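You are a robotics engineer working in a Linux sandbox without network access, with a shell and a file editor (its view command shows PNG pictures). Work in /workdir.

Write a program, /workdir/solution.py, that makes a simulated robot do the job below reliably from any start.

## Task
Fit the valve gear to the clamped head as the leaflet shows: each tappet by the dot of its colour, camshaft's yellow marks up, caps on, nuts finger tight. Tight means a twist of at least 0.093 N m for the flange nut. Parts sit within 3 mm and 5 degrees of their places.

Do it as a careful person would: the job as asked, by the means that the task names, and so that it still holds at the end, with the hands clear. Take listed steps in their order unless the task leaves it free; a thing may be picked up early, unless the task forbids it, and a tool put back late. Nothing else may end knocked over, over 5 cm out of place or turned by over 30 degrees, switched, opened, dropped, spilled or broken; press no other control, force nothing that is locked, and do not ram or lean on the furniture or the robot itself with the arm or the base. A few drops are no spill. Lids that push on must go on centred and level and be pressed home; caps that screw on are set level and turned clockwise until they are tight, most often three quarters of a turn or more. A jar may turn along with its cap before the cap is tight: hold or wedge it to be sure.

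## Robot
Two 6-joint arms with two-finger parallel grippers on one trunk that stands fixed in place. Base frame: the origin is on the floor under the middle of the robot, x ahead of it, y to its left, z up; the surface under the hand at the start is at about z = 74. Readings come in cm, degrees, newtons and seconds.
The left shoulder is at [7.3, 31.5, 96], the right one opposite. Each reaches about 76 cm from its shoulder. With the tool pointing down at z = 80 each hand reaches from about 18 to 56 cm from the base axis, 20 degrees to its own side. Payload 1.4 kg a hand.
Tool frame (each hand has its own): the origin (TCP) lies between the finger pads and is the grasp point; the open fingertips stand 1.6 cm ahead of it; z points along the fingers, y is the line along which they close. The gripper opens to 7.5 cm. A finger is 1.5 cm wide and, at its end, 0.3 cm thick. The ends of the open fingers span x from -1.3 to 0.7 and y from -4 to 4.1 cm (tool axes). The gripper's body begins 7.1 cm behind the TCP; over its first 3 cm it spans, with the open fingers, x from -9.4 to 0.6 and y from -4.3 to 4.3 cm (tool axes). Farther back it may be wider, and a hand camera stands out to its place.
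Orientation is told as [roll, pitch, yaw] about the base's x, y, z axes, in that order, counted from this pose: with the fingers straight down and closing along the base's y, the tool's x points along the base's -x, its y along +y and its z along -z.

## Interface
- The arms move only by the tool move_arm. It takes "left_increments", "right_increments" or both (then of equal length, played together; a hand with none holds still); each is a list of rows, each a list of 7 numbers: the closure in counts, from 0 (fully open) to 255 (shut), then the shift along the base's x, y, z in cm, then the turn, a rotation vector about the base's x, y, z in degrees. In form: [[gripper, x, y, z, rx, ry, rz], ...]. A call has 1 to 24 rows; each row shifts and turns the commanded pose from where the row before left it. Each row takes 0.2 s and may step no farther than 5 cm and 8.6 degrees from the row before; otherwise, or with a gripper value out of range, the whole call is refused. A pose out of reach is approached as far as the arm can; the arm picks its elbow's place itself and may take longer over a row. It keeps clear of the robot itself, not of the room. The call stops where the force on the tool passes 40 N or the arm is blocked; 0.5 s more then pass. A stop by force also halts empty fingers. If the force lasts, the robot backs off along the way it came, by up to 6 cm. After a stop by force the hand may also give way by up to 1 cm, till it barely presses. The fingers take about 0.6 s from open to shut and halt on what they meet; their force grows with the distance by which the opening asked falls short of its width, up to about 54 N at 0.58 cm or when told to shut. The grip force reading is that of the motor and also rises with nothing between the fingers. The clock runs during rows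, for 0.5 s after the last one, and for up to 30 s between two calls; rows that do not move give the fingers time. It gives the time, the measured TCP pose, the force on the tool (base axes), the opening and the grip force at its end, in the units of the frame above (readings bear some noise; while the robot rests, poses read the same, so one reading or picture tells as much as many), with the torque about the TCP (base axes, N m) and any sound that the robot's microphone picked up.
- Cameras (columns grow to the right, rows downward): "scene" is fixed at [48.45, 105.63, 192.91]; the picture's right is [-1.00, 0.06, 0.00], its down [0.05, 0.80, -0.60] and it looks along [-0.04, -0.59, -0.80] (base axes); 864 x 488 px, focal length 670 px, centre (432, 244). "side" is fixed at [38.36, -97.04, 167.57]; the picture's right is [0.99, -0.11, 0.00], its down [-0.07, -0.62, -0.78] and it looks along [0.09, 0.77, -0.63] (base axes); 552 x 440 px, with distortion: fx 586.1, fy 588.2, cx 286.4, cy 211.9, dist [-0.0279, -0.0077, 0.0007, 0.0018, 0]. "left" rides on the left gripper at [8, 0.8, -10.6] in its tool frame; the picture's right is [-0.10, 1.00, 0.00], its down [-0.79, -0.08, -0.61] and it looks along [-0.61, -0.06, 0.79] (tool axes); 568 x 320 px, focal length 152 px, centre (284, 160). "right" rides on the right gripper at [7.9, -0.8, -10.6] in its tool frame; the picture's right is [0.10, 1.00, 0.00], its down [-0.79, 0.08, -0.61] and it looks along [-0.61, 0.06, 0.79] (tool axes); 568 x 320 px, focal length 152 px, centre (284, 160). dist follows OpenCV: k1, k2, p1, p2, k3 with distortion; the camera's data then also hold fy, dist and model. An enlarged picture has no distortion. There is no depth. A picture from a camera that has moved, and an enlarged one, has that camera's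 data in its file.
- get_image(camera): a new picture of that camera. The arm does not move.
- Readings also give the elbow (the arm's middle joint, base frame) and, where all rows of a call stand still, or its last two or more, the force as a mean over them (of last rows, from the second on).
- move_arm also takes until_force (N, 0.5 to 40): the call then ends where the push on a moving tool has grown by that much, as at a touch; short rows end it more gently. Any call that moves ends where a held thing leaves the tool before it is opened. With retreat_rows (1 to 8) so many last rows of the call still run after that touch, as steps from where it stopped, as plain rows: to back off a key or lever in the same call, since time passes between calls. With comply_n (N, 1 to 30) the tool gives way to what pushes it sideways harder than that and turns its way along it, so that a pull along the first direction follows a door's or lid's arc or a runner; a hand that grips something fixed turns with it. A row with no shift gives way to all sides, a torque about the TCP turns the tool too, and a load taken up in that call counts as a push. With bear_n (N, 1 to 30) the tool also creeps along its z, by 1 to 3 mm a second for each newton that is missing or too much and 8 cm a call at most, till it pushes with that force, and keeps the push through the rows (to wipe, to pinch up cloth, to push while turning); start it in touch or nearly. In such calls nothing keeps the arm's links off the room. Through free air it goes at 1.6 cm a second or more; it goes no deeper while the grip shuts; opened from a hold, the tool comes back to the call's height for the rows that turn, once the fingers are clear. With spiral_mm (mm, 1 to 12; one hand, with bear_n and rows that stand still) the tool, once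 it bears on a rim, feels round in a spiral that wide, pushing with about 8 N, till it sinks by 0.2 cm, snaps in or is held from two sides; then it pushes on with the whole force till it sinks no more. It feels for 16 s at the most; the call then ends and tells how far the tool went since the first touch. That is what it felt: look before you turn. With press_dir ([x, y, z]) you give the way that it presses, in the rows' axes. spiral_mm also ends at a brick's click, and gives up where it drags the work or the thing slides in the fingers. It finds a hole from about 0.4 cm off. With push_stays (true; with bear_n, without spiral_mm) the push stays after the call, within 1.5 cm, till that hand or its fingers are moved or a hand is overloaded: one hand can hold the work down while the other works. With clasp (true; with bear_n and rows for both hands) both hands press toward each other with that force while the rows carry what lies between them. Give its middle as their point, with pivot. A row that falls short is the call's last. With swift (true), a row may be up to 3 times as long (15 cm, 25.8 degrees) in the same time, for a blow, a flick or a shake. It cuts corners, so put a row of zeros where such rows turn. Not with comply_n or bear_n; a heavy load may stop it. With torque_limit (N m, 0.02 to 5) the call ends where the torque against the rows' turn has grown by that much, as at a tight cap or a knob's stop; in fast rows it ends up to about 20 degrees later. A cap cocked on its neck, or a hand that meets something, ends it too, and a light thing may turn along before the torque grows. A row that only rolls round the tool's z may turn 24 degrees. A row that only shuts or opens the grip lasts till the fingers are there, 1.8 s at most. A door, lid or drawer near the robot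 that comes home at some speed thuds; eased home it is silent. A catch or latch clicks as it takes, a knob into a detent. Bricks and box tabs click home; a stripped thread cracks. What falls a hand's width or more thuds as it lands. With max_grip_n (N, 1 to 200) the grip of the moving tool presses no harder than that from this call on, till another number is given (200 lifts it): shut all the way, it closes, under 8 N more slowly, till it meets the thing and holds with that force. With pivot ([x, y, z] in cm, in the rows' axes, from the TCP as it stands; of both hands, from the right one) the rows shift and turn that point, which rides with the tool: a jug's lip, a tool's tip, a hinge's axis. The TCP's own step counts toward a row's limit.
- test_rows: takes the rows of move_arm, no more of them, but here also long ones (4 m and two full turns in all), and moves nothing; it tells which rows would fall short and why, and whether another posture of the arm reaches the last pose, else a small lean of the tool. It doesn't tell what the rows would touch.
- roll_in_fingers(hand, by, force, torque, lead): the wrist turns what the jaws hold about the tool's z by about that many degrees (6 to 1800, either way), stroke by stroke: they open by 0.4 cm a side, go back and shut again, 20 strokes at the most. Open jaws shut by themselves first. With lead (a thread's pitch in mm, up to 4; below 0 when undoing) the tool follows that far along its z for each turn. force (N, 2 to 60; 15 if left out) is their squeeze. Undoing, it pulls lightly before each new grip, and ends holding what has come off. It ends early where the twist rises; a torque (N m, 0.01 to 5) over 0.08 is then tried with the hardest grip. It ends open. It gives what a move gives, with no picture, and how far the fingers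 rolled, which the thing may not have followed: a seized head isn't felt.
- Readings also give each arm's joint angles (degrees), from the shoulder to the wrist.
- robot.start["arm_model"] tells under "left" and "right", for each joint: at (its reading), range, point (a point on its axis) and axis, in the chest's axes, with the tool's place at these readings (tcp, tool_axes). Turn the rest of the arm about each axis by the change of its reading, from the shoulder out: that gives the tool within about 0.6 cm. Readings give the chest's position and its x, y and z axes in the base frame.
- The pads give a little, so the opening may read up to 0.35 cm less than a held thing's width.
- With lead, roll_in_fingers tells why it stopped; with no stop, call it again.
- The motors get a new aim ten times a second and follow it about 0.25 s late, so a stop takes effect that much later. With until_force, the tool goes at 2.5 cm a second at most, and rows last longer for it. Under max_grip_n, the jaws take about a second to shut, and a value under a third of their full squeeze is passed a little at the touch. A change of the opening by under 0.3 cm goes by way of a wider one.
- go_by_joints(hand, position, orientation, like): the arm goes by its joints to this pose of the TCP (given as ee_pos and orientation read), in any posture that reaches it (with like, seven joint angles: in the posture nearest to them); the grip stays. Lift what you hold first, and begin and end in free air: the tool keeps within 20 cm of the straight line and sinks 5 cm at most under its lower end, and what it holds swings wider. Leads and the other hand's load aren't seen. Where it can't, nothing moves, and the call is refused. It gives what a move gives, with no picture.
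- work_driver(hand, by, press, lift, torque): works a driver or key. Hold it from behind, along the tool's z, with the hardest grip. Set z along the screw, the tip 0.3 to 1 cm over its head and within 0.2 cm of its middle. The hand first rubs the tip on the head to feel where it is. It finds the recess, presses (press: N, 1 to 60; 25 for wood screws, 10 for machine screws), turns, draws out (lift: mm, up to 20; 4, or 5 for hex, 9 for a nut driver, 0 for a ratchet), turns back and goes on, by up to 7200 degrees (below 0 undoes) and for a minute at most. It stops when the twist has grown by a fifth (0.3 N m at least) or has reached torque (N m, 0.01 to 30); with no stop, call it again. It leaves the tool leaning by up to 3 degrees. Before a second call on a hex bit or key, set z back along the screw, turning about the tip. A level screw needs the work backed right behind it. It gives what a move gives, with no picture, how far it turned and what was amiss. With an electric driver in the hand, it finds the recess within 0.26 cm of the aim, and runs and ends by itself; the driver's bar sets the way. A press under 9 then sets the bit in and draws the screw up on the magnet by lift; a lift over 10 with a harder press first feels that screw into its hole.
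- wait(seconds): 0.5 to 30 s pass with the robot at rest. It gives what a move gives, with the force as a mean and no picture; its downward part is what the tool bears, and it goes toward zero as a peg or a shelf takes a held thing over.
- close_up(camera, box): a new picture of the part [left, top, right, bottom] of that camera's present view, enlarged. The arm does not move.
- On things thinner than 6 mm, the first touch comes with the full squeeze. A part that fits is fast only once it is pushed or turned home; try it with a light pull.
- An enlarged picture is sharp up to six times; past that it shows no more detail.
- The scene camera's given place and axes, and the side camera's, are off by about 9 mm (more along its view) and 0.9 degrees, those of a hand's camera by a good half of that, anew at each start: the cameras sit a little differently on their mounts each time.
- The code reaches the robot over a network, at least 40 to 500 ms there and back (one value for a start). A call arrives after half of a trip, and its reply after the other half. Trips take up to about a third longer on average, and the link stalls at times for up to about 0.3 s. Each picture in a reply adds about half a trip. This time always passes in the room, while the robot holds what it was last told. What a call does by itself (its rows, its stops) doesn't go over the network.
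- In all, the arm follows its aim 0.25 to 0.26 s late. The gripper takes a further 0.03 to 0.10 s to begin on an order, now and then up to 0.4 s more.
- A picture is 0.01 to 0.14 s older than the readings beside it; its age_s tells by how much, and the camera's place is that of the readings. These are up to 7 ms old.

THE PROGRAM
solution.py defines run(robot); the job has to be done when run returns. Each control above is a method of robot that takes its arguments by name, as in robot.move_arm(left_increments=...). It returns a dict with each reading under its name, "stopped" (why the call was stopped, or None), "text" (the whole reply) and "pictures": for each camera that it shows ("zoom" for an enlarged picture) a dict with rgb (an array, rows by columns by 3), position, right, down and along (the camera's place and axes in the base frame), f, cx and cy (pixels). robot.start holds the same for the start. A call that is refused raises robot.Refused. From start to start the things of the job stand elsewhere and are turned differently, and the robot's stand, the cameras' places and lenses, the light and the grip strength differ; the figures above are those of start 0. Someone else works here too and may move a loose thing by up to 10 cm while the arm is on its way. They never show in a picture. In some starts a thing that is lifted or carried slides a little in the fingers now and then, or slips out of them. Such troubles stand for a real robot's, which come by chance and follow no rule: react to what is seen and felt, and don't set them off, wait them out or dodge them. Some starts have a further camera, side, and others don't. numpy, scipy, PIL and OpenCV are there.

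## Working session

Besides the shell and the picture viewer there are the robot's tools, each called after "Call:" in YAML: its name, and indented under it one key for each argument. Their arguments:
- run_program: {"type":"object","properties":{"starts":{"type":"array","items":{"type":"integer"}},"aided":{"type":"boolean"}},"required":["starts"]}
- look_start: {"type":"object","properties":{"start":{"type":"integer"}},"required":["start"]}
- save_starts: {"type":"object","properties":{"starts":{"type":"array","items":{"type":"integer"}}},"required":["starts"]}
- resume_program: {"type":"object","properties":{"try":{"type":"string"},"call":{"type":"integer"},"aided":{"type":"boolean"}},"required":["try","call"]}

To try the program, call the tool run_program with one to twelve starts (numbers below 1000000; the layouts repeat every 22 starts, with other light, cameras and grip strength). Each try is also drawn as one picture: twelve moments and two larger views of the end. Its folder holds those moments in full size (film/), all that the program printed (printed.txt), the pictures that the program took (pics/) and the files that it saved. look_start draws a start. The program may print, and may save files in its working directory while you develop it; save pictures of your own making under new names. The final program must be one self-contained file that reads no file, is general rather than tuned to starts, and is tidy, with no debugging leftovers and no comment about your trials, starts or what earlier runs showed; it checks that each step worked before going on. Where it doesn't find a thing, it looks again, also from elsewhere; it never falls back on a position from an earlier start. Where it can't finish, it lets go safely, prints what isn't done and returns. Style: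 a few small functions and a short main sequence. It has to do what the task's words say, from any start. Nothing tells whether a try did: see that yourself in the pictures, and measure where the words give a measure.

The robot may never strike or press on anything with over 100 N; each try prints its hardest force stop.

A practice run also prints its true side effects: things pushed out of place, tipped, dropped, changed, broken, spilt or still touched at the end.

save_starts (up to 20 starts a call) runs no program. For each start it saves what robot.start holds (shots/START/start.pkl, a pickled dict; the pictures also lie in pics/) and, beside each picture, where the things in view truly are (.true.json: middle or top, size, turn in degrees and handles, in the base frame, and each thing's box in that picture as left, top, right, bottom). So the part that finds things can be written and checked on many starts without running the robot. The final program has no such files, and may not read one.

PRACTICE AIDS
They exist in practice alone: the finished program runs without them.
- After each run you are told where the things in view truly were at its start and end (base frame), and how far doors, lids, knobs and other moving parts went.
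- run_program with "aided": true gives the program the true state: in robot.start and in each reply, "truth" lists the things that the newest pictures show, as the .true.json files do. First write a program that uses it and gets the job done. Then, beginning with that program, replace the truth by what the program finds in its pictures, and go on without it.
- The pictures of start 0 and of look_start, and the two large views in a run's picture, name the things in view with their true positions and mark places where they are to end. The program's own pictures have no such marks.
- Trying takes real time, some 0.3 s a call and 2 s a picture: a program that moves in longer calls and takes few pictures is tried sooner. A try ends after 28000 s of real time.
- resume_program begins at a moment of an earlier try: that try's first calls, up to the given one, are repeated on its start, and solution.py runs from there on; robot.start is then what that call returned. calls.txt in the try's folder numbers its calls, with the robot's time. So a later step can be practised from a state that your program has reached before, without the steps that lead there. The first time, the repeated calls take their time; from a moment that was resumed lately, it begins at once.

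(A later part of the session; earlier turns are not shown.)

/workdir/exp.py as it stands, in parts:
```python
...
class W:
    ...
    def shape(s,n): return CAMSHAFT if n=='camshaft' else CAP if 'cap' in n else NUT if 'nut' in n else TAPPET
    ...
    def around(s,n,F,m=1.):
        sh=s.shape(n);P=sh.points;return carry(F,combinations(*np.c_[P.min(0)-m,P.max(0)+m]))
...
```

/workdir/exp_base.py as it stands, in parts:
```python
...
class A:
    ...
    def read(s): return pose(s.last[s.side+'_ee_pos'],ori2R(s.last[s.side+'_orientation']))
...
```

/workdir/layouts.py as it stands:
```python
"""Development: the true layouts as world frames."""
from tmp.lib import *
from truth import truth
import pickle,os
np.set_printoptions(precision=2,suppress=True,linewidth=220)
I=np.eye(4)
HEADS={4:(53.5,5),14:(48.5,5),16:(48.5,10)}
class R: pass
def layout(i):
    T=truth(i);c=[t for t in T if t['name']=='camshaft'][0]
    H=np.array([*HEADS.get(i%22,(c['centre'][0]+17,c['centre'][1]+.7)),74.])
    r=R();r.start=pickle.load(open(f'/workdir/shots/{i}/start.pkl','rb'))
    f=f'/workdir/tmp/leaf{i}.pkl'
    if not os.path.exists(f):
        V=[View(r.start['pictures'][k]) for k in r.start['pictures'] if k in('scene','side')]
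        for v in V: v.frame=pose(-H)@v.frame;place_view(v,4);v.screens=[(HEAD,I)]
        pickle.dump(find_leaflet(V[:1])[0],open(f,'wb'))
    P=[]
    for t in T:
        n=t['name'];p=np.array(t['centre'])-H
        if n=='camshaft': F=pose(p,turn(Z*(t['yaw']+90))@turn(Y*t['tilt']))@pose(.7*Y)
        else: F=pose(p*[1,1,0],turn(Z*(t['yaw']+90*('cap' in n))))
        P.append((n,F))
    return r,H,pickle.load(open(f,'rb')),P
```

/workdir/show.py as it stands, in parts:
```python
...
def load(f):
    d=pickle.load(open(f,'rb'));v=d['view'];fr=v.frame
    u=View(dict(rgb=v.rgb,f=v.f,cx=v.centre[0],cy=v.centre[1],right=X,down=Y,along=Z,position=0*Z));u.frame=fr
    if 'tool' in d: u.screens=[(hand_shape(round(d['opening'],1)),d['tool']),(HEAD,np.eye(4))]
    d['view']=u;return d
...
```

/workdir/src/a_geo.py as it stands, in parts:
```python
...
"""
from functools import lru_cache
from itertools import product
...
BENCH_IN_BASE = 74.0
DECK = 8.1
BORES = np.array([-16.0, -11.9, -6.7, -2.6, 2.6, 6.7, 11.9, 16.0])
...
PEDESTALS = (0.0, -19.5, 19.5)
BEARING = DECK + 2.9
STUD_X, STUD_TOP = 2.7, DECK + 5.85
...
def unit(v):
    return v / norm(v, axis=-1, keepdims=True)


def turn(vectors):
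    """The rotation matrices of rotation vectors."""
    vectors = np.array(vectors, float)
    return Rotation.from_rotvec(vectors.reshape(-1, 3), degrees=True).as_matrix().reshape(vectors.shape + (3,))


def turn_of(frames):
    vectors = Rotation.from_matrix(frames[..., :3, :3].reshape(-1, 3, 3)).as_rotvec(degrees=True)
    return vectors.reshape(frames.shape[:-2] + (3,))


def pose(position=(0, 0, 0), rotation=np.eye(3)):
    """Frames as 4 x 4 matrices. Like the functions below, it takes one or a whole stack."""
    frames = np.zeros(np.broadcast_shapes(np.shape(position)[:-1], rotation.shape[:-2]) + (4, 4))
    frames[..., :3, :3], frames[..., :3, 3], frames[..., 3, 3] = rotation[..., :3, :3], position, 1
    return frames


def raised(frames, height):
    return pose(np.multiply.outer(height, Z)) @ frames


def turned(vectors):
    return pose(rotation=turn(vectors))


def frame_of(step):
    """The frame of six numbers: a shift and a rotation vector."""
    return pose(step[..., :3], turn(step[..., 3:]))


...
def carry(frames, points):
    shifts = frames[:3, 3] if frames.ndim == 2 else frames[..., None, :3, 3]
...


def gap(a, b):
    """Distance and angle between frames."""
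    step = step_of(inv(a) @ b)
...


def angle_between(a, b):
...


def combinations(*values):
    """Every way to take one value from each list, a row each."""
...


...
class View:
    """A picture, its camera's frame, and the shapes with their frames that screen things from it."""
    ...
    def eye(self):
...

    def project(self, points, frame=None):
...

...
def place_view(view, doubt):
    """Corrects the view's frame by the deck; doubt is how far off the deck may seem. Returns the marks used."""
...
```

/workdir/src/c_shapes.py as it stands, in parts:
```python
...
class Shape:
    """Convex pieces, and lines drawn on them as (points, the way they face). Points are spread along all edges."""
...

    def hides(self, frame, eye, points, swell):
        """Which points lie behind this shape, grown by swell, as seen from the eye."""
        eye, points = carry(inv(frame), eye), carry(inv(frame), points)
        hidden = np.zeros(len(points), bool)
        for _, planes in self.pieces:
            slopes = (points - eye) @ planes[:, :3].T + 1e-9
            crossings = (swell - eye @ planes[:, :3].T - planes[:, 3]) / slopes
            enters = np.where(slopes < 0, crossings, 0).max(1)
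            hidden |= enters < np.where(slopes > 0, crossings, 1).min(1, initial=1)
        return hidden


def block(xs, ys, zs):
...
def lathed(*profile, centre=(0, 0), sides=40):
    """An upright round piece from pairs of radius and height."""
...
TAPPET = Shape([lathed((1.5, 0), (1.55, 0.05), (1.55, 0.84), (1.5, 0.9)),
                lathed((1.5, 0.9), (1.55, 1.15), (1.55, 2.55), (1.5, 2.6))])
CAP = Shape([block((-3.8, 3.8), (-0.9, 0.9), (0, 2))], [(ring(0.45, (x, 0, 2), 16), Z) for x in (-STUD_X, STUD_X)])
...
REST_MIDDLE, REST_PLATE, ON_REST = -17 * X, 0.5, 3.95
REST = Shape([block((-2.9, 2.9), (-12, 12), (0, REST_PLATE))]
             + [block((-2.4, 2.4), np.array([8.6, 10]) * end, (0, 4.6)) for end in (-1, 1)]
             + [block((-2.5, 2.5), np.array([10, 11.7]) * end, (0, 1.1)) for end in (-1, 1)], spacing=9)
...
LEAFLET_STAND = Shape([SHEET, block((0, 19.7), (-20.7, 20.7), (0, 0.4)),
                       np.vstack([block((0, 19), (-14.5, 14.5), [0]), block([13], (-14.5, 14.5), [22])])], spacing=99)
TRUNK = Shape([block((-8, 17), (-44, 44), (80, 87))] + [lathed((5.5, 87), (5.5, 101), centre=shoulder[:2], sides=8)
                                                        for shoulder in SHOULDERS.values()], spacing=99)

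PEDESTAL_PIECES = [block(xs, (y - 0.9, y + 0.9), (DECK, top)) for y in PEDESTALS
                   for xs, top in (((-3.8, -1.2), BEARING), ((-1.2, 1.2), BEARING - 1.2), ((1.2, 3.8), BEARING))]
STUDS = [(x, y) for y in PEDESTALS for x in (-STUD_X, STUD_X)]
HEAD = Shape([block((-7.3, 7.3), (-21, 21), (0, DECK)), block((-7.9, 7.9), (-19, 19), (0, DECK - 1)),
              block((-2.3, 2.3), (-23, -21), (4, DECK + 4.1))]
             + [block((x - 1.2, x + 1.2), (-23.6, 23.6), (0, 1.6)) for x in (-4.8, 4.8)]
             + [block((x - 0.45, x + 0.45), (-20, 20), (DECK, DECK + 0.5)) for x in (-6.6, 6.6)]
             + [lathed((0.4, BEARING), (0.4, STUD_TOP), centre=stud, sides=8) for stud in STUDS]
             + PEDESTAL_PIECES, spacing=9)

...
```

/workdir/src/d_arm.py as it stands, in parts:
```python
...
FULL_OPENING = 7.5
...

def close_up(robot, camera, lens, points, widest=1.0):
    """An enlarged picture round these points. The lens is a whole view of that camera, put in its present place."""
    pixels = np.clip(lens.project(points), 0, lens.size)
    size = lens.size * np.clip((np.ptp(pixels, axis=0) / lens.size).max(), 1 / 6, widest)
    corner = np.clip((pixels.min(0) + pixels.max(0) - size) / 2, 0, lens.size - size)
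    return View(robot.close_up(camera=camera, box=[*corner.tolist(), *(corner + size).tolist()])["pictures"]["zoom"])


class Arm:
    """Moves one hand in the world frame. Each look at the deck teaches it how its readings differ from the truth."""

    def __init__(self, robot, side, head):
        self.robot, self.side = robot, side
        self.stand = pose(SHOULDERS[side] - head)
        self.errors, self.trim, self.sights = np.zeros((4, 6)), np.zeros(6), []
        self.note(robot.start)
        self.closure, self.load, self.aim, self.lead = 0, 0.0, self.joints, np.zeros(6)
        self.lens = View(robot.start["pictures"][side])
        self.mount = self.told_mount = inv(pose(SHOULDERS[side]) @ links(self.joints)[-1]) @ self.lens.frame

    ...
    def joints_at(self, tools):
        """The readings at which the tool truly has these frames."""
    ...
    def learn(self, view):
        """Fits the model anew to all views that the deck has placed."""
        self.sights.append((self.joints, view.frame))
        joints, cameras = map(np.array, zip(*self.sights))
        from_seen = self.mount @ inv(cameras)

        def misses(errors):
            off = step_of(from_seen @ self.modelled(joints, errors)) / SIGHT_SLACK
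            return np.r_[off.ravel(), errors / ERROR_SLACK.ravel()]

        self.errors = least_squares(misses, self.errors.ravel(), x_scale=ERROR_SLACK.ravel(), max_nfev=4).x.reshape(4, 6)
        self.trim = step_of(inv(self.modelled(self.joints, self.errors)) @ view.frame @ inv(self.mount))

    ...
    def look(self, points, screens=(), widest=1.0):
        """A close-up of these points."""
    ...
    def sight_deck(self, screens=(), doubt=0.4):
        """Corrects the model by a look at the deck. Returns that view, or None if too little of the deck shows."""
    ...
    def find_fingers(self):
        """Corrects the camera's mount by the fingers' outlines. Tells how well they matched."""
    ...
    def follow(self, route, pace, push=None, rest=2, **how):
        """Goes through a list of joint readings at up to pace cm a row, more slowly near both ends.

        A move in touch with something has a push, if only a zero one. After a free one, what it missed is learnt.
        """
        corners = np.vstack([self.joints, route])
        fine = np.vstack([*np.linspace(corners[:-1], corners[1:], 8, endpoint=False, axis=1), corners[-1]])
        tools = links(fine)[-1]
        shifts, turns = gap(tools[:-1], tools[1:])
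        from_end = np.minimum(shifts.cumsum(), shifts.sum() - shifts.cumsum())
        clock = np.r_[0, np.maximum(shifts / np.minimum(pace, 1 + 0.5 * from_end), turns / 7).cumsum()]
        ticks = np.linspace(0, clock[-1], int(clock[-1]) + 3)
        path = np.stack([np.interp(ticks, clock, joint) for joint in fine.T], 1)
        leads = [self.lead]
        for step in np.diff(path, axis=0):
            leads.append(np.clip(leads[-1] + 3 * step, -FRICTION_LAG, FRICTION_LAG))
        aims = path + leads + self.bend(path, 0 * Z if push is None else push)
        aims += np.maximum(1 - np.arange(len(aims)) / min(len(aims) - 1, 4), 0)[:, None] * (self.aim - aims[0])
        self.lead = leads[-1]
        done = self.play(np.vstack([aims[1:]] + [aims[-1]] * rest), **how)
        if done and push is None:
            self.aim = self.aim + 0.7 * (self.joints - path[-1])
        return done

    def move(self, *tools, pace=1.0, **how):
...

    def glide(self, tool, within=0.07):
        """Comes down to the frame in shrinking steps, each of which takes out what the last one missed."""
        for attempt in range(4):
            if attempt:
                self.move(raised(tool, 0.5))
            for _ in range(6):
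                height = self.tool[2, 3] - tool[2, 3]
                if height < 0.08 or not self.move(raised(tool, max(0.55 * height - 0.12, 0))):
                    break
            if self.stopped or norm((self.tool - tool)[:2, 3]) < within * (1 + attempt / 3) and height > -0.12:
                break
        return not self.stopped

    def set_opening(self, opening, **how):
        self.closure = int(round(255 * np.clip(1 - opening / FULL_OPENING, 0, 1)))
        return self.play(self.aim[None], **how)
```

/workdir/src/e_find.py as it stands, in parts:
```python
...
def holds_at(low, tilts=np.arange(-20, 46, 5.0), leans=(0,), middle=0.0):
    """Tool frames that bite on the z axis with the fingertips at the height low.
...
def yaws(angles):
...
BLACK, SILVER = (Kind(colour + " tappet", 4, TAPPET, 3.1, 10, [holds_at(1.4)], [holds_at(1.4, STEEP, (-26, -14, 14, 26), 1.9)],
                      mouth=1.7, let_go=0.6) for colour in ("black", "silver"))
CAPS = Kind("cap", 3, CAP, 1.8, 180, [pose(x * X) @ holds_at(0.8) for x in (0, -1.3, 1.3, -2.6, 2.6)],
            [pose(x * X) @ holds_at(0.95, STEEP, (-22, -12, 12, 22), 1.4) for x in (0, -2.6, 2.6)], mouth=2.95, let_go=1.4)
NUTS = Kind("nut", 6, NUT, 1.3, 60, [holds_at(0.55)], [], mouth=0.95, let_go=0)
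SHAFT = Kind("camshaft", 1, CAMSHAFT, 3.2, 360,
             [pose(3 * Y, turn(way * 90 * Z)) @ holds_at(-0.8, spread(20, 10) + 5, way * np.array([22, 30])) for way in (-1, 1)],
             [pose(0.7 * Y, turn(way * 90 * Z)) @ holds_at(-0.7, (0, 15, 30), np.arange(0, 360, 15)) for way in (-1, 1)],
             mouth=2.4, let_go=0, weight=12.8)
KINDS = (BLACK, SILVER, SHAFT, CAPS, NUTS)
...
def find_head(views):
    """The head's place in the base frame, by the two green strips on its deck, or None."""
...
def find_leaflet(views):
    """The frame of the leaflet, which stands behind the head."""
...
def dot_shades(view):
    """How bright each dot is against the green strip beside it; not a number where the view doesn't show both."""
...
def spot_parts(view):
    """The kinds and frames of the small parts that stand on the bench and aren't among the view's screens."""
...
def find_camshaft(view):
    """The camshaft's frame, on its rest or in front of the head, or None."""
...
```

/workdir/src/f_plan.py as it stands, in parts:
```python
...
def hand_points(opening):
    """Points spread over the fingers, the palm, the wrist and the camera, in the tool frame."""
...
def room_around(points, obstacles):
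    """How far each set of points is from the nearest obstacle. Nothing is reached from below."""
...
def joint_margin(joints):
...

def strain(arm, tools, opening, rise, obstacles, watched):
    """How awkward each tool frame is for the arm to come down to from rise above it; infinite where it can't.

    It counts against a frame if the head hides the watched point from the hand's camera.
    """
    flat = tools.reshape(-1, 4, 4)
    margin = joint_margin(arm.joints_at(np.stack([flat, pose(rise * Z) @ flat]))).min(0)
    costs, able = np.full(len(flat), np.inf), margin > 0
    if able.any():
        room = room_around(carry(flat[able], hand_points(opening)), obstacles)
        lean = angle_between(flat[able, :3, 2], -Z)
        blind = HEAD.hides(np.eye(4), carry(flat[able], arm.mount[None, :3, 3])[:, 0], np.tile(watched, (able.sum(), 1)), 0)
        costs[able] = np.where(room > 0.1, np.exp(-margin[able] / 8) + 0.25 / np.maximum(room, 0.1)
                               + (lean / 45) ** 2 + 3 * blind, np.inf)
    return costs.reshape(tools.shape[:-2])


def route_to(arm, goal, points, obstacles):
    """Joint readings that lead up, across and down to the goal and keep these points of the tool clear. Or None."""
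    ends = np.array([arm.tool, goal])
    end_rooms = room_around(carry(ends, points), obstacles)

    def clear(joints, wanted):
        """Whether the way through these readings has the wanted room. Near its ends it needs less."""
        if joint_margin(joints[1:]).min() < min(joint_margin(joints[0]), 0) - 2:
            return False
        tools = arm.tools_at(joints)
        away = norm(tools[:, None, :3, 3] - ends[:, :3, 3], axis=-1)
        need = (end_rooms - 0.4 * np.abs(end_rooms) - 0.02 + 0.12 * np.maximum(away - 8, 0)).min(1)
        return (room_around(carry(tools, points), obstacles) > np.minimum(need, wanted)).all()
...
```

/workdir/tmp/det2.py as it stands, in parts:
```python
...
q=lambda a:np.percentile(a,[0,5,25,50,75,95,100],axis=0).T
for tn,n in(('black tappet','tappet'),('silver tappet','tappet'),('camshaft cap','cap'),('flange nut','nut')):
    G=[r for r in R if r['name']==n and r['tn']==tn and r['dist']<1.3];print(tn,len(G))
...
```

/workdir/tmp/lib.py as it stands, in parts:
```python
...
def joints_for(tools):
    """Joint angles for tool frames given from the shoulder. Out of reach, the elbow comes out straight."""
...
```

```bash
cd /workdir && python3 - <<'E'
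s=open('src/a_geo.py').read()
s=s.replace('''def turned(vectors):''','''def backed(tools, distance):
    """Tool frames drawn back as straight up as they can be without moving the way that the fingers close."""
    return pose(distance * unit(Z - tools[..., 2:3, 1] * tools[..., :3, 1])) @ tools


def turned(vectors):''')
open('src/a_geo.py','w').write(s)

s=open('src/c_shapes.py').read()
a=s.index('PEDESTAL_PIECES =');b=s.index('HEAD = Shape')
s=s[:a]+'''POSTS = [block(xs, (-0.9, 0.9), (DECK - BEARING, 0)) for xs in ((-3.8, -1.2), (1.2, 3.8))]
SADDLE = block((-1.2, 1.2), (-0.9, 0.9), (DECK - BEARING, -1.2))
STUDS, STUD_ENDS = ([lathed((0.4, low), (0.4, STUD_TOP - BEARING - 0.1), (0.3, STUD_TOP - BEARING), centre=(x, 0), sides=12)
                     for x in (-STUD_X, STUD_X)] for low in (0, 2))
PEDESTAL, CAPPED = Shape(POSTS + STUDS), Shape([CAP.pieces[0][0]] + STUD_ENDS)
'''+s[b:]
s=s.replace('''             + [lathed((0.4, BEARING), (0.4, STUD_TOP), centre=stud, sides=8) for stud in STUDS]
             + PEDESTAL_PIECES, spacing=9)''','''             + [piece + (0, y, BEARING) for y in PEDESTALS for piece in POSTS + [SADDLE] + STUDS], spacing=9)''')
s=s.replace('''    def hides(self''','''    def box(self, frame, margin):
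        """The corners of a box round the shape at this frame."""
        return carry(frame, block(*np.c_[self.points.min(0) - margin, self.points.max(0) + margin]))

    def hides(self''')
open('src/c_shapes.py','w').write(s)

s=open('src/d_arm.py').read()
s=s.replace('''    def __init__(self, robot, side, head):
        self.robot, self.side = robot, side
        self.stand = pose(SHOULDERS[side] - head)
''','''    def __init__(self, robot, side):
        self.robot, self.side, self.stand = robot, side, pose(SHOULDERS[side])
        self.part, self.held, self.parked = None, None, False
''')
s=s.replace("max_nfev=4","max_nfev=3")
s=s.replace("self.aim = self.aim + 0.7 * (self.joints - path[-1])","self.aim = self.aim + np.clip(0.7 * (self.joints - path[-1]), -0.8, 0.8)")
a=s.index('    def glide');b=s.index('    def set_opening')
s=s[:a]+'''    def glide(self, tool, within, lift=raised):
        """Comes down to the frame in shrinking steps, each of which takes out what the last one missed."""
        up = (lift(tool, 1) - tool)[:3, 3]
        for attempt in range(4):
            if attempt:
                self.move(lift(tool, 0.5))
            for _ in range(7):
                height = (self.tool - tool)[:3, 3] @ up
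                wanted = max(0.55 * height - 0.12, 0)
                if height < 0.08:
                    break
                if not self.move(lift(tool, wanted)) or (self.tool - tool)[:3, 3] @ up > wanted + 0.6:
                    raise Mishap("something was in the hand's way")
            if norm(np.cross((self.tool - tool)[:3, 3], up)) < within * (1 + attempt / 3) and height > -0.12:
                break

'''+s[b:]
s=s.replace('''def close_up(''','''class Mishap(Exception):
    """A step that didn't work."""


def close_up(''')
open('src/d_arm.py','w').write(s)

s=open('src/e_find.py').read()
s=s.replace("[pose(0.7 * Y, turn(way * 90 * Z)) @ holds_at(-0.7, (0, 15, 30), np.arange(0, 360, 15)) for way in (-1, 1)]","[pose(0.3 * Y, turn(way * 90 * Z)) @ holds_at(-0.7, (12, 24), np.arange(0, 360, 15)) for way in (-1, 1)]")
open('src/e_find.py','w').write(s)

s=open('src/f_plan.py').read()
a=s.index('def strain');b=s.index('def route_to')
s=s[:a]+'''def strain(arm, tools, opening, rise, obstacles, watched):
    """How awkward each tool frame is for the arm to come down to from rise above it; infinite where it can't.

    It counts against a frame if the head hides the watched point from the hand's camera.
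    """
    flat = tools.reshape(-1, 4, 4)
    costs, lean = np.full(len(flat), np.inf), angle_between(flat[:, :3, 2], -Z)
    near = np.flatnonzero((lean < 55) & (joint_margin(joints_for(inv(arm.stand @ frame_of(arm.errors[0])) @ flat)) > -8))
    for some in np.array_split(near, len(near) // 200 + 1) if len(near) else ():
        margin = joint_margin(arm.joints_at(np.stack([flat[some], raised(flat[some], rise)]))).min(0)
        room = room_around(carry(flat[some], hand_points(opening)), obstacles)
        eyes = (flat[some] @ arm.mount)[:, :3, 3]
        blind = HEAD.hides(np.eye(4), eyes, np.broadcast_to(watched, eyes.shape), 0)
        cost = np.exp(-margin / 8) + 0.25 / np.maximum(room, 0.1) + (lean[some] / 45) ** 2 + 3 * blind
        costs[some] = np.where((margin > 0) & (room > 0.1), cost, np.inf)
    return costs.reshape(tools.shape[:-2])


def vantages(arm, target, swing, height):
    """Tool frames, the most upright first, from which the hand's camera sees the target in front of the fingers."""
    x, y, _ = target - arm.stand[:3, 3]
    tools = turned((np.degrees(np.arctan2(y, x)) + swing) * Z) @ holds_at(0, (5, 10, 0, 15, 20, 25, 30, -10, 35, 40, -20))
    tools[:, :3, 3] = 0
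    eyes, rays = (tools @ arm.mount)[:, :3, 3], tools[:, :3, :3] @ unit(Z - 0.25 * X)
    tools[:, :3, 3] = target - eyes - rays * (target[2] - height - eyes[:, 2:]) / rays[:, 2:]
    return tools[joint_margin(arm.joints_at(tools)) > 4]


'''+s[b:]
open('src/f_plan.py','w').write(s)
E
cat > src/g_bench.py <<'E'
# ---------------------------------------------------------------- the bench and what is on it

PARKED = {"left": pose((24, 52, 100)) @ DOWN, "right": pose((24, -52, 100)) @ DOWN}
TILES = combinations((-14, 14), (-24, 24, -48, 48, 0), [0])
TILE, FRONT = block((-15, 15), (-14, 14), (0, 2)), block((-28, -12), (-33, 33), (0, 6))


class Part:
    def __init__(self, kind, frame):
        self.kind, self.frame, self.fitted = kind, frame, False


class Bench:
    """The arms, the fixed cameras, and all that is known of the things round them."""

    def __init__(self, robot):
        self.robot, self.arms = robot, [Arm(robot, side) for side in SHOULDERS]
        self.head, self.leaflet, self.lenses = np.zeros(3), pose(10 * X), {}
        self.parts, self.phantoms, self.last_seen = [], [], np.array([-14.0, 0, 0])

    def things(self, *but):
        """The shapes and frames of all that stands on the bench, but for these parts."""
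        return ([(HEAD, np.eye(4)), (REST, pose(REST_MIDDLE)), (LEAFLET_STAND, self.leaflet)]
                + [(part.kind.shape, part.frame) for part in self.parts if part not in but])

    def obstacles(self, *but):
        return self.things(*but) + [(TRUNK, pose(-self.head))]

    def loose(self, kind):
        return [part for part in self.parts if part.kind is kind and not part.fitted]

    def forget(self, part):
        self.parts.remove(part)
        self.last_seen = part.frame[:3, 3]

    # ---- moving about

    def travel(self, arm, goal):
        """Takes the hand and what it holds to this frame, with the other arm out of the way."""
        for other in self.arms:
            if other is not arm and not arm.parked is None:
                self.park(other)
        self.take(arm, goal)

    def take(self, arm, goal):
        points = hand_points(round(arm.opening, 1))
        if arm.part:
            points = np.vstack([points, carry(arm.held, arm.part.kind.shape.points[::7])])
        route = route_to(arm, goal, points, self.obstacles(arm.part))
        if route is None:
            raise Mishap("there was no free way")
        arm.parked = False
        if not arm.follow(route, 2 if arm.load else 4, rest=3):
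            raise Mishap("the arm was stopped on its way")

    def park(self, arm):
        if not arm.parked:
            self.take(arm, pose(-self.head) @ PARKED[arm.side])
            arm.parked = True

    def go_and_see(self, arm, target, swing, height):
        """Takes the hand to where its camera sees the target. Tells whether it could."""
        for tool in vantages(arm, target, swing, height):
            if room_around(carry(tool, hand_points(FULL_OPENING)), self.obstacles()) > 2:
                arm.set_opening(FULL_OPENING)
                with suppress(Mishap):
                    self.travel(arm, tool)
                    return True
        return False

    # ---- setting up

    def locate_head(self):
        """Parks the arms and makes the head the world's origin."""
        for arm in self.arms:
            arm.move(raised(arm.tool, BENCH_IN_BASE + 27 - arm.tool[2, 3]), PARKED[arm.side], pace=4)
        head = find_head([View(picture) for picture in self.robot.start["pictures"].values()])
        if head is None:
            head = find_head([View(self.robot.get_image(camera=name)["pictures"][name]) for name in self.robot.start["pictures"]])
        if head is None:
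            raise Mishap("the head wasn't found")
        self.head = head
        for arm in self.arms:
            arm.stand, arm.parked = pose(-head) @ arm.stand, True

    def fixed_view(self, name, points):
        view = close_up(self.robot, name, self.lenses[name], points)
        view.frame, view.screens = self.lenses[name].frame, [(HEAD, np.eye(4))]
        return view

    def place_cameras(self):
        """Places the fixed cameras by the deck, and returns their views of it."""
        views = []
        for name in self.robot.start["pictures"].keys() - SHOULDERS.keys():
            self.lenses[name] = lens = View(self.robot.start["pictures"][name])
            lens.frame = pose(-self.head) @ lens.frame
            view = self.fixed_view(name, block((-10, 10), (-24, 24), [DECK]))
            if place_view(view, 4):
                lens.frame = view.frame
                views.append(view)
            else:
                del self.lenses[name]
        return views

    def calibrate(self, arm):
        """Teaches an arm where its fingers and the head truly are, and returns its views of the deck."""
        if not any(arm.find_fingers() > 0.6 for _ in range(2)):
            raise Mishap(f"the {arm.side} camera didn't show its fingers")
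        views, side = [], np.sign(SHOULDERS[arm.side][1])
        for y, swing, height in ((8, 0, 25), (12, -35, 22), (12, 35, 22), (16, -70, 20), (0, 0, 21), (14, 0, 19), (4, 20, 24)):
            if len(views) < 5 and self.go_and_see(arm, np.array([0, side * y, DECK]), side * swing, height):
                view = arm.sight_deck([(HEAD, np.eye(4))], max(6 / 2.5 ** len(views), 0.6))
                views += [view] if view else []
        if len(views) < 2:
            raise Mishap(f"the {arm.side} camera didn't find the deck")
        return views

    def set_up(self):
        """Gets to know the head, the arms and the leaflet. Returns the kind of tappet that each dot asks for."""
        self.locate_head()
        behind = block((8, 45), (-33, 33), (0, 27))
        decks = self.place_cameras()
        leaflets = [self.fixed_view(name, behind) for name in self.lenses]
        for arm in self.arms:
            decks += self.calibrate(arm)
            leaflets.append(arm.look(behind, [(HEAD, np.eye(4))]))
        self.leaflet = find_leaflet(leaflets)
        shades = np.ma.median(np.ma.masked_invalid([dot_shades(view) for view in decks]), axis=0)
        if shades.mask.any() or (shades < 0.65).sum() != BLACK.count:
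            raise Mishap("the dots couldn't be read")
        return [BLACK if shade < 0.65 else SILVER for shade in shades]

    # ---- looking for the parts

    def views_of(self, areas):
        """Views of these areas: first by the fixed cameras, then by the hands from more and more sides."""
        for name, lens in sorted(self.lenses.items()):
            for area in areas:
                if lens.holds(lens.project(area.mean(0)), -20):
                    for arm in self.arms:
                        self.park(arm)
                    yield self.fixed_view(name, area)
        for swing, nearness in product((0, -50, 50), (0, 1)):
            for area in areas:
                arm = sorted(self.arms, key=lambda arm: norm(arm.stand[:3, 3] - area.mean(0)))[nearness]
                if self.go_and_see(arm, area.mean(0), swing, 27):
                    yield arm.look(area)

    def look_for_camshaft(self):
        for view in self.views_of([FRONT]):
            view.screens = view.screens + self.things()[::2]
            frame = find_camshaft(view)
            if frame is not None:
                self.parts.append(Part(SHAFT, frame))
                return

    def look_for_small_parts(self):
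        """Looks over the bench, nearest to where a part was last seen first, till none is missing."""
        for view in self.views_of([tile + TILE for tile in TILES[np.argsort(norm(TILES - self.last_seen, axis=1))]]):
            small = [part for part in self.parts if part.kind is not SHAFT and not part.fitted]
            view.screens = view.screens + self.things(*small)
            for kind, frame in spot_parts(view):
                if all(norm(frame[:3, 3] - place) > 1 for place in self.phantoms):
                    self.parts = [part for part in self.parts if part not in small or gap(part.frame, frame)[0] > 1.6]
                    self.parts.append(Part(kind, frame))
            if not set(self.missing()) - {SHAFT}:
                return

    def missing(self):
        return [kind for kind in KINDS if sum(part.kind is kind for part in self.parts) < kind.count]

    def survey(self):
        if SHAFT in self.missing():
            self.look_for_camshaft()
        if set(self.missing()) - {SHAFT}:
            self.look_for_small_parts()


# ---------------------------------------------------------------- choosing hands, holds and stopovers

EASY, HOP, LOOSE = 6.0, 4.0, 2.0
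STROKES = {60: 2.5, 120: 0.6, 180: 0.0}  # what it costs to screw a nut on in strokes of so many degrees


class Seat:
    """The place where a part is to end. Its landmark is a shape with its frame that can be seen right there."""

    def __init__(self, kind, position, landmark=None):
        self.kind, self.frame, self.landmark = kind, pose(position), landmark
        self.name = f"{kind.name} at x = {position[0]:g}, y = {position[1]:g}"


def stopovers(kind):
    """The frames at which a part can be put down on its way."""
    if kind is SHAFT:
        places = [(*REST_MIDDLE[:2], ON_REST, end, roll) for end in (0, 180) for roll in range(0, 360, 15)]
        places += [(x, side * y, 2, end, roll) for x, y in ((-23, 25), (-11, 32)) for side in (-1, 1)
                   for end in (0, 180) for roll in range(0, 360, 90)]
        return np.array([pose(place[:3], turn(place[3] * Z) @ turn(place[4] * Y)) for place in places])
    places = np.vstack([block((-20, -11, -2), (-37, -29, 29, 37), [0]), block([-23], (-18, -6, 6, 18), [0]),
                        block((-17, -12), (-18, 18), [0]), block(REST_MIDDLE[:1], (-4, 4), [REST_PLATE])])
    on_deck = pose(block([-4.1 if kind.shape is TAPPET else -4.6], (-13, -6, 6, 13), [DECK]), turn(90 * Z))
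    return np.vstack([(pose(places)[:, None] @ yaws((0, 45, 90, 135) if kind is CAPS else [0])).reshape(-1, 4, 4), on_deck])


class Errand:
    """Finds the easiest way to bring one of these parts to the seat. Whim blurs the costs, to try other ways."""

    def __init__(self, bench, seat, parts, whim):
        self.bench, self.seat, self.kind, self.parts, self.whim = bench, seat, seat.kind, parts, whim
        self.around = bench.obstacles(*parts[:len(parts) == 1])

    def blurred(self, costs):
        return costs + self.whim * np.random.random(costs.shape)

    def at_place(self, arm, frame, holds, obstacles, every=1):
        """The costs, by turn and hold, of taking or leaving a part that stands free at this frame."""
        tools = (frame @ self.kind.turns[::every])[:, None] @ holds
        return strain(arm, tools, self.kind.width + 1.6, 3.5, obstacles, frame[:3, 3] + 0.5 * Z)

    def at_seat(self, arm, holds):
        """The costs, by way and hold, of fitting a part, and for each way the part's frame and the length of a stroke."""
        kind, seat = self.kind, self.seat
        frames = seat.frame @ (yaws(np.arange(0, 360, 10)) if kind is NUTS else kind.turns)
        costs = strain(arm, raised(frames, kind.let_go)[:, None] @ holds, kind.width + (1.5 if kind is NUTS else 0.6),
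                       kind.mouth - kind.let_go + 2, self.bench.obstacles(*self.parts), seat.frame[:3, 3] + (kind.mouth + 0.5) * Z)
        if kind is not NUTS:
            return costs, list(product([0], frames))
        swept = [np.max([np.roll(costs, k, 0) for k in range(arc // 10 + 1)], 0) + extra for arc, extra in STROKES.items()]
        return np.vstack(swept), list(product(STROKES, frames))

    def by_hold(self, costs):
        """Costs by arm, turn and hold as costs by arm and hold, infinite for the holds that weren't weighed."""
        best = np.min(costs, axis=1)
        return np.pad(best, ((0, 0), (0, len(self.kind.holds) - best.shape[1])), constant_values=np.inf)

    @cached_property
    def direct(self):
        return self.by_hold([self.at_seat(arm, self.kind.holds[:self.kind.firm])[0] for arm in self.bench.arms])

    @cached_property
    def onward(self):
        """The free stopovers, the cost of going on from each to the seat, and the least cost of going on with each hold."""
        kind, movable = self.kind, self.around[2:]
        spots = [spot for spot in stopovers(kind) if room_around(carry(spot, kind.shape.points[::5]) + Z / 2, movable) > 0.4]
        holds = kind.holds if kind is SHAFT else kind.holds[:kind.firm]
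        stops = np.array([self.by_hold([self.at_place(arm, spot, holds, self.around + [(kind.shape, spot)], len(kind.turns) // 10 + 1)
                                        for arm in self.bench.arms]) for spot in spots]).reshape(-1, *self.direct.shape)
        with_hold = self.direct
        for _ in range(3):
            from_spot = (stops + with_hold).min((1, 2)) + HOP
            with_hold = np.minimum(with_hold, (stops + from_spot[:, None, None]).min(0, initial=np.inf))
        if kind is not SHAFT:
            with_hold[:, kind.firm:] = with_hold.min(1, keepdims=True) + HOP + LOOSE
        return spots, from_spot, with_hold

    def first_grip(self):
        """The arm, the part and the tool's frame on that part to begin with."""
        for holds in (self.kind.holds[:self.kind.firm], self.kind.holds):
            costs = np.array([[self.at_place(arm, part.frame, holds, self.bench.obstacles()) for arm in self.bench.arms]
                              for part in self.parts])
            easy = len(holds) == self.kind.firm and (costs + self.direct[:, None, :len(holds)]).min() < EASY
            costs = self.blurred(costs + (self.direct if easy else self.onward[2])[:, None, :len(holds)])
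            if costs.min() < (EASY if self.kind is SHAFT else 2 * EASY + HOP) + self.whim:
                break
        if costs.min() == np.inf:
            raise Mishap("no hand could reach one")
        part, arm, way, hold = np.unravel_index(costs.argmin(), costs.shape)
        return self.bench.arms[arm], self.parts[part], self.kind.turns[way] @ holds[hold], hold < self.kind.firm

    def way_to_seat(self, arm):
        """The length of a stroke and the frame in which the held part is best fitted, or None if it can't be so."""
        costs, ways = self.at_seat(arm, inv(arm.held)[None])
        return ways[self.blurred(costs).argmin()] if costs.min() < np.inf else None

    def best_stopover(self, arm):
        spots, from_spot, _ = self.onward
        costs = np.array([self.at_place(arm, spot, inv(arm.held)[None], self.around)[:, 0] + min(rest, 99)
                          for spot, rest in zip(spots, from_spot)])
        if not np.isfinite(costs).any():
            raise Mishap("there was no place to put it down")
        spot, way = np.unravel_index(self.blurred(costs).argmin(), costs.shape)
        return spots[spot] @ self.kind.turns[way]


E
sed -i 's/^from functools import lru_cache/from contextlib import suppress\nfrom functools import cached_property, lru_cache/' src/a_geo.py
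sed -i 's/if other is not arm and not arm.parked is None:/if other is not arm:/' src/g_bench.py
python3 -c "import dev;dev.load()" && cat > plan_test.py <<'E'
"""Development: plans whole jobs on the true layouts, with routes, without a robot."""
from layouts import *
import tmp.lib as lib,time,sys
KN={'black tappet':BLACK,'silver tappet':SILVER,'camshaft':SHAFT,'camshaft cap':CAPS,'flange nut':NUTS}
def seats():
    dots=[SILVER,BLACK,BLACK,SILVER]*2
    S=[Seat(k,(0,y,6.4)) for k in(BLACK,SILVER) for y,d in zip(BORES,dots) if d is k]+[Seat(SHAFT,(0,0,BEARING))]
    return S+[Seat(CAPS,(0,y,BEARING)) for y in(0,19.5,-19.5)]+[Seat(NUTS,(x,y,13)) for y in(0,19.5,-19.5) for x in(2.7,-2.7)]
def jump(b,a,T,out):
    P=hand_points(round(a.opening,1))
    if a.part: P=np.vstack([P,carry(a.held,a.part.kind.shape.points[::7])])
    r=route_to(a,T,P,b.obstacles(a.part))
    if r is None: out.append('NOROUTE')
    a.joints=a.joints_at(T)
for i in map(int,sys.argv[1:]):
    r,H,L,P=layout(i);b=Bench(r);b.head=H;b.leaflet=L
    for a in b.arms: a.stand=pose(-H)@a.stand;a.joints=a.joints_at(pose(-H)@PARKED[a.side])
    b.parts=[Part(KN[n],F) for n,F in P]
    if i==4: b.parts[[p.kind for p in b.parts].index(SHAFT)].frame@=turned(180*Y)
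    t0=time.process_time();out=[]
    for s in seats():
        if not b.loose(s.kind):
            if s.kind is not NUTS: out.append('none');continue
            b.parts.append(Part(NUTS,pose([-8,-33,0])))
        out.append('|'+s.kind.name[:3])
        for hop in range(5):
            e=Errand(b,s,b.loose(s.kind),0)
            try: a,p,rel,firm=e.first_grip()
            except Mishap: out.append('FAIL'+str([q.frame[:2,3].round() for q in b.loose(s.kind)]));b.parts.remove(b.loose(s.kind)[0]);break
            a.opening=s.kind.width+1.6;jump(b,a,backed(p.frame@rel,3.8),out);a.joints=a.joints_at(p.frame@rel)
            a.part,a.held,a.opening=p,inv(rel),s.kind.width
            w=e.way_to_seat(a) if firm else None
            out.append(a.side[0].upper()+('' if firm else '~%d'%angle_between((p.frame@rel)[:3,1],Z)))
            if w:
                jump(b,a,raised(w[1],s.kind.mouth+3)@rel,out);p.frame=s.frame;p.fitted=True;a.part=None
                if w[0]: out.append(str(w[0]))
                break
            try: F=e.best_stopover(a)
            except Mishap: out.append('NOSPOT');a.part=None;b.parts.remove(p);break
            jump(b,a,raised(F,3)@rel,out);p.frame=F;a.part=None;out.append('(%d,%d,%d)'%tuple(F[:3,3].round())+(str(turn_of(F).round()) if s.kind is SHAFT else ''))
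    print(i,H[:2],' '.join(out),'%.0fs'%(time.process_time()-t0),flush=True)
E
export OMP_NUM_THREADS=1 OPENBLAS_NUM_THREADS=1; (timeout 550 python3 plan_test.py 0 1 2 3 4 5 6 7 8 9 10 > tmp/o1.txt 2>&1 & timeout 550 python3 plan_test.py 11 12 13 14 15 16 17 18 19 20 21 > tmp/o2.txt 2>&1; wait); cat tmp/o1.txt tmp/o2.txt
```

```text
0 [53.5 15. ] |bla L |bla L |bla L |bla L |sil L |sil L |sil L |sil L~116 (-20,37,0) L |cam FAIL[array([-17.,   0.])] |cap R (-20,-29,0) L |cap R (-17,-18,0) L |cap R~78 (-2,-37,0) R |nut L 120 |nut L 120 |nut L 120 |nut L 120 |nut R 60 |nut R 120 16s
1 [43.5  0. ] |bla L |bla L |bla L |bla L |sil L |sil L |sil L |sil L |cam FAIL[array([-17.,   0.])] |cap R |cap R (-17,-4,0) L |cap R |nut R 120 |nut R 180 |nut L 120 |nut R (-17,-18,0) L 180 |nut R 180 |nut R 180 14s
2 [38.5  0. ] |bla L |bla L |bla L |bla L |sil L |sil L |sil L |sil L |cam FAIL[array([-17.,   0.])] |cap R |cap R (-17,-4,0) L |cap R |nut R 180 |nut R 180 |nut R 60 |nut R (-5,-6,8) L 180 |nut R 180 |nut R 180 15s
3 [ 43.5 -25. ] |bla R |bla R |bla R |bla R |sil R |sil R |sil R |sil R |cam FAIL[array([-17.,   0.])] |cap R |cap R |cap R~68 (-11,29,0) R |nut R 180 |nut R 180 |nut R 180 |nut R 180 |nut R 180 |nut R 180 15s
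4 [53.5  5. ] |bla L |bla L |bla L |bla L |sil L |sil L (-17,18,0) R |sil L |sil L |cam FAIL[array([-25.,   5.])] |cap R |cap R (-23,-18,0) L |cap R |nut L 60 |nut R 60 |nut R (-23,-18,0) L 120 |nut R (-23,-6,0) L 180 |nut R 120 |nut R 120 13s
5 [43.5  5. ] |bla L |bla L |bla L |bla L |sil L |sil L |sil L |sil L |cam FAIL[array([-17.,  -0.])] |cap R |cap R (-17,-18,0) L |cap R |nut R 120 |nut R 120 |nut R (-17,-18,0) L 180 |nut R (-17,-18,0) L 180 |nut R 180 |nut R 180 14s
6 [53.5  0. ] |bla L |bla L |bla L |bla L |sil R |sil L (-23,-6,0) R |sil L |sil L |cam FAIL[array([-17.,   0.])] |cap R |cap R (-17,18,0) L |cap R |nut R 60 |nut L 120 |nut R (-23,-18,0) L 120 |nut R (-23,-6,0) L 180 |nut R 120 |nut R 180 14s
7 [53.5  5. ] |bla L |bla L |bla L |bla FAIL[array([12., 12.])] |sil L |sil L (-23,-18,0) R |sil L |sil L |cam FAIL[array([-17.,  -0.])] |cap R |cap R (-23,-18,0) L |cap R~112 (-2,-37,0) R |nut L 60 |nut L 120 |nut R (-23,-18,0) L 120 |nut R (-23,-6,0) L 180 |nut R 120 |nut R 120 17s
8 [48.5  0. ] |bla L |bla L |bla L |bla L |sil R |sil L |sil L |sil L |cam FAIL[array([-17.,   0.])] |cap R |cap R (-17,18,0) L |cap R~68 (-11,-37,0) R |nut L 120 |nut R 120 |nut L 120 |nut R (-23,-6,0) L 180 |nut R 180 |nut R 180 16s
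9 [43.5  0. ] |bla L |bla L |bla L |bla L |sil L |sil L |sil L |sil L |cam FAIL[array([-17.,   0.])] |cap R |cap R (-17,18,0) L |cap R |nut R 120 |nut R 180 |nut L 120 |nut R (-17,-18,0) L 180 |nut R 180 |nut R 180 13s
10 [58.5  0. ] |bla R |bla L |bla L |bla L |sil R |sil FAIL[array([-8., 45.]), array([-15.,  31.]), array([ 8., 24.])] |sil FAIL[array([-15.,  31.]), array([ 8., 24.])] |sil L~116 (-2,37,0) L |cam FAIL[array([-17.,   0.])] |cap R |cap R~112 (-23,18,0) L |cap R~68 (-2,-37,0) R |nut FAIL[array([-15., -29.]), array([-18., -30.]), array([ -3., -27.]), array([-13., -38.])] |nut R 60 |nut R (-23,-18,0) L 60 |nut R (-23,-18,0) L 120 |nut R 60 |nut R 120 15s
11 [ 48.5 -20. ] |bla R |bla R |bla R |bla L |sil R |sil R |sil L (-20,29,0) R |sil L |cam FAIL[array([-17.,   0.])] |cap R |cap R |cap FAIL[array([ 18., -32.])] |nut R 180 |nut R 180 |nut R 120 |nut R (-20,-37,0) R 120 |nut R 180 |nut R 180 14s
12 [48.5  0. ] |bla L |bla L |bla L |bla L |sil L |sil L |sil L |sil L |cam FAIL[array([-17.,   0.])] |cap R |cap R (-23,-18,0) L |cap R |nut R 120 |nut R 120 |nut R (-23,-6,0) L 180 |nut R (-23,-18,0) L 180 |nut R 180 |nut R 180 15s
13 [48.5 10. ] |bla L |bla L |bla L |bla L |sil L |sil L |sil L |sil L |cam FAIL[array([-17.,   0.])] |cap R |cap R (-17,-18,0) L |cap R |nut L 120 |nut L 120 |nut L 120 |nut L 120 |nut R 120 |nut R 180 12s
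14 [48.5  5. ] |bla L |bla L |bla L |bla L |sil L |sil L |sil L |sil L |cam FAIL[array([-22.,  -1.])] |cap R |cap R (-17,18,0) L |cap R~102 (-11,-37,0) R |nut L 120 |nut L 120 |nut R (-23,-18,0) L 180 |nut FAIL[array([ -3., -24.])] |nut R 120 |nut R 180 17s
15 [53.5  5. ] |bla L |bla L |bla L |bla FAIL[array([10., 16.])] |sil L |sil L (-23,6,0) R |sil L |sil L |cam FAIL[array([-17.,  -0.])] |cap R |cap R (-23,6,0) L |cap R |nut L 60 |nut L 120 |nut R (-17,-18,0) L 120 |nut R (-23,18,0) L 180 |nut R 120 |nut R 120 14s
16 [48.5 10. ] |bla L |bla L |bla L |bla L |sil L |sil L |sil L |sil L |cam FAIL[array([-23.,  -7.])] |cap R |cap R (-17,-18,0) L |cap R |nut L 120 |nut R 60 |nut R (-23,-18,0) L 180 |nut R (-23,-18,0) L 180 |nut R 120 |nut R 180 14s
17 [43.5 10. ] |bla L |bla L |bla L |bla L |sil L |sil L |sil L |sil L |cam FAIL[array([-17.,   0.])] |cap R |cap R (-17,-18,0) L |cap R |nut L 180 |nut L 180 |nut R (-17,-18,0) L 180 |nut R (-17,-18,0) L 180 |nut R 180 |nut R 180 15s
18 [ 48.5 -20. ] |bla R |bla R |bla R |bla FAIL[array([26., 27.])] |sil R |sil R |sil L (-20,29,0) R |sil L |cam FAIL[array([-17.,   0.])] |cap R |cap R |cap R~112 (-20,-37,0) R |nut R 180 |nut R 180 |nut R 120 |nut R (-11,-29,0) R 120 |nut R 180 |nut R 180 15s
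19 [48.5 20. ] |bla L |bla L |bla L |bla L |sil L |sil L |sil L |sil L |cam FAIL[array([-17.,   0.])] |cap L |cap R (-23,-18,0) L |cap R |nut L 180 |nut L 180 |nut L 180 |nut L 120 |nut L 120 |nut L 120 13s
20 [43.5  5. ] |bla L |bla L |bla L |bla L |sil L |sil L |sil L |sil L |cam FAIL[array([-17.,  -0.])] |cap R |cap R (-17,-18,0) L |cap R |nut R 120 |nut R (-17,-18,0) L 180 |nut L (-11,37,0) L 180 |nut FAIL[array([-13.,  -9.])] |nut R 180 |nut R 180 15s
21 [53.5 15. ] |bla L |bla L |bla L |bla L |sil L |sil L |sil L |sil L |cam FAIL[array([-17.,   0.])] |cap R (-17,-18,0) L |cap R~68 (-17,-18,0) L |cap R~112 (-2,-37,0) R |nut L 120 |nut L 120 |nut R (-23,-18,0) L 120 |nut R (-23,-18,0) L 180 |nut R 60 |nut R 120 17s
```

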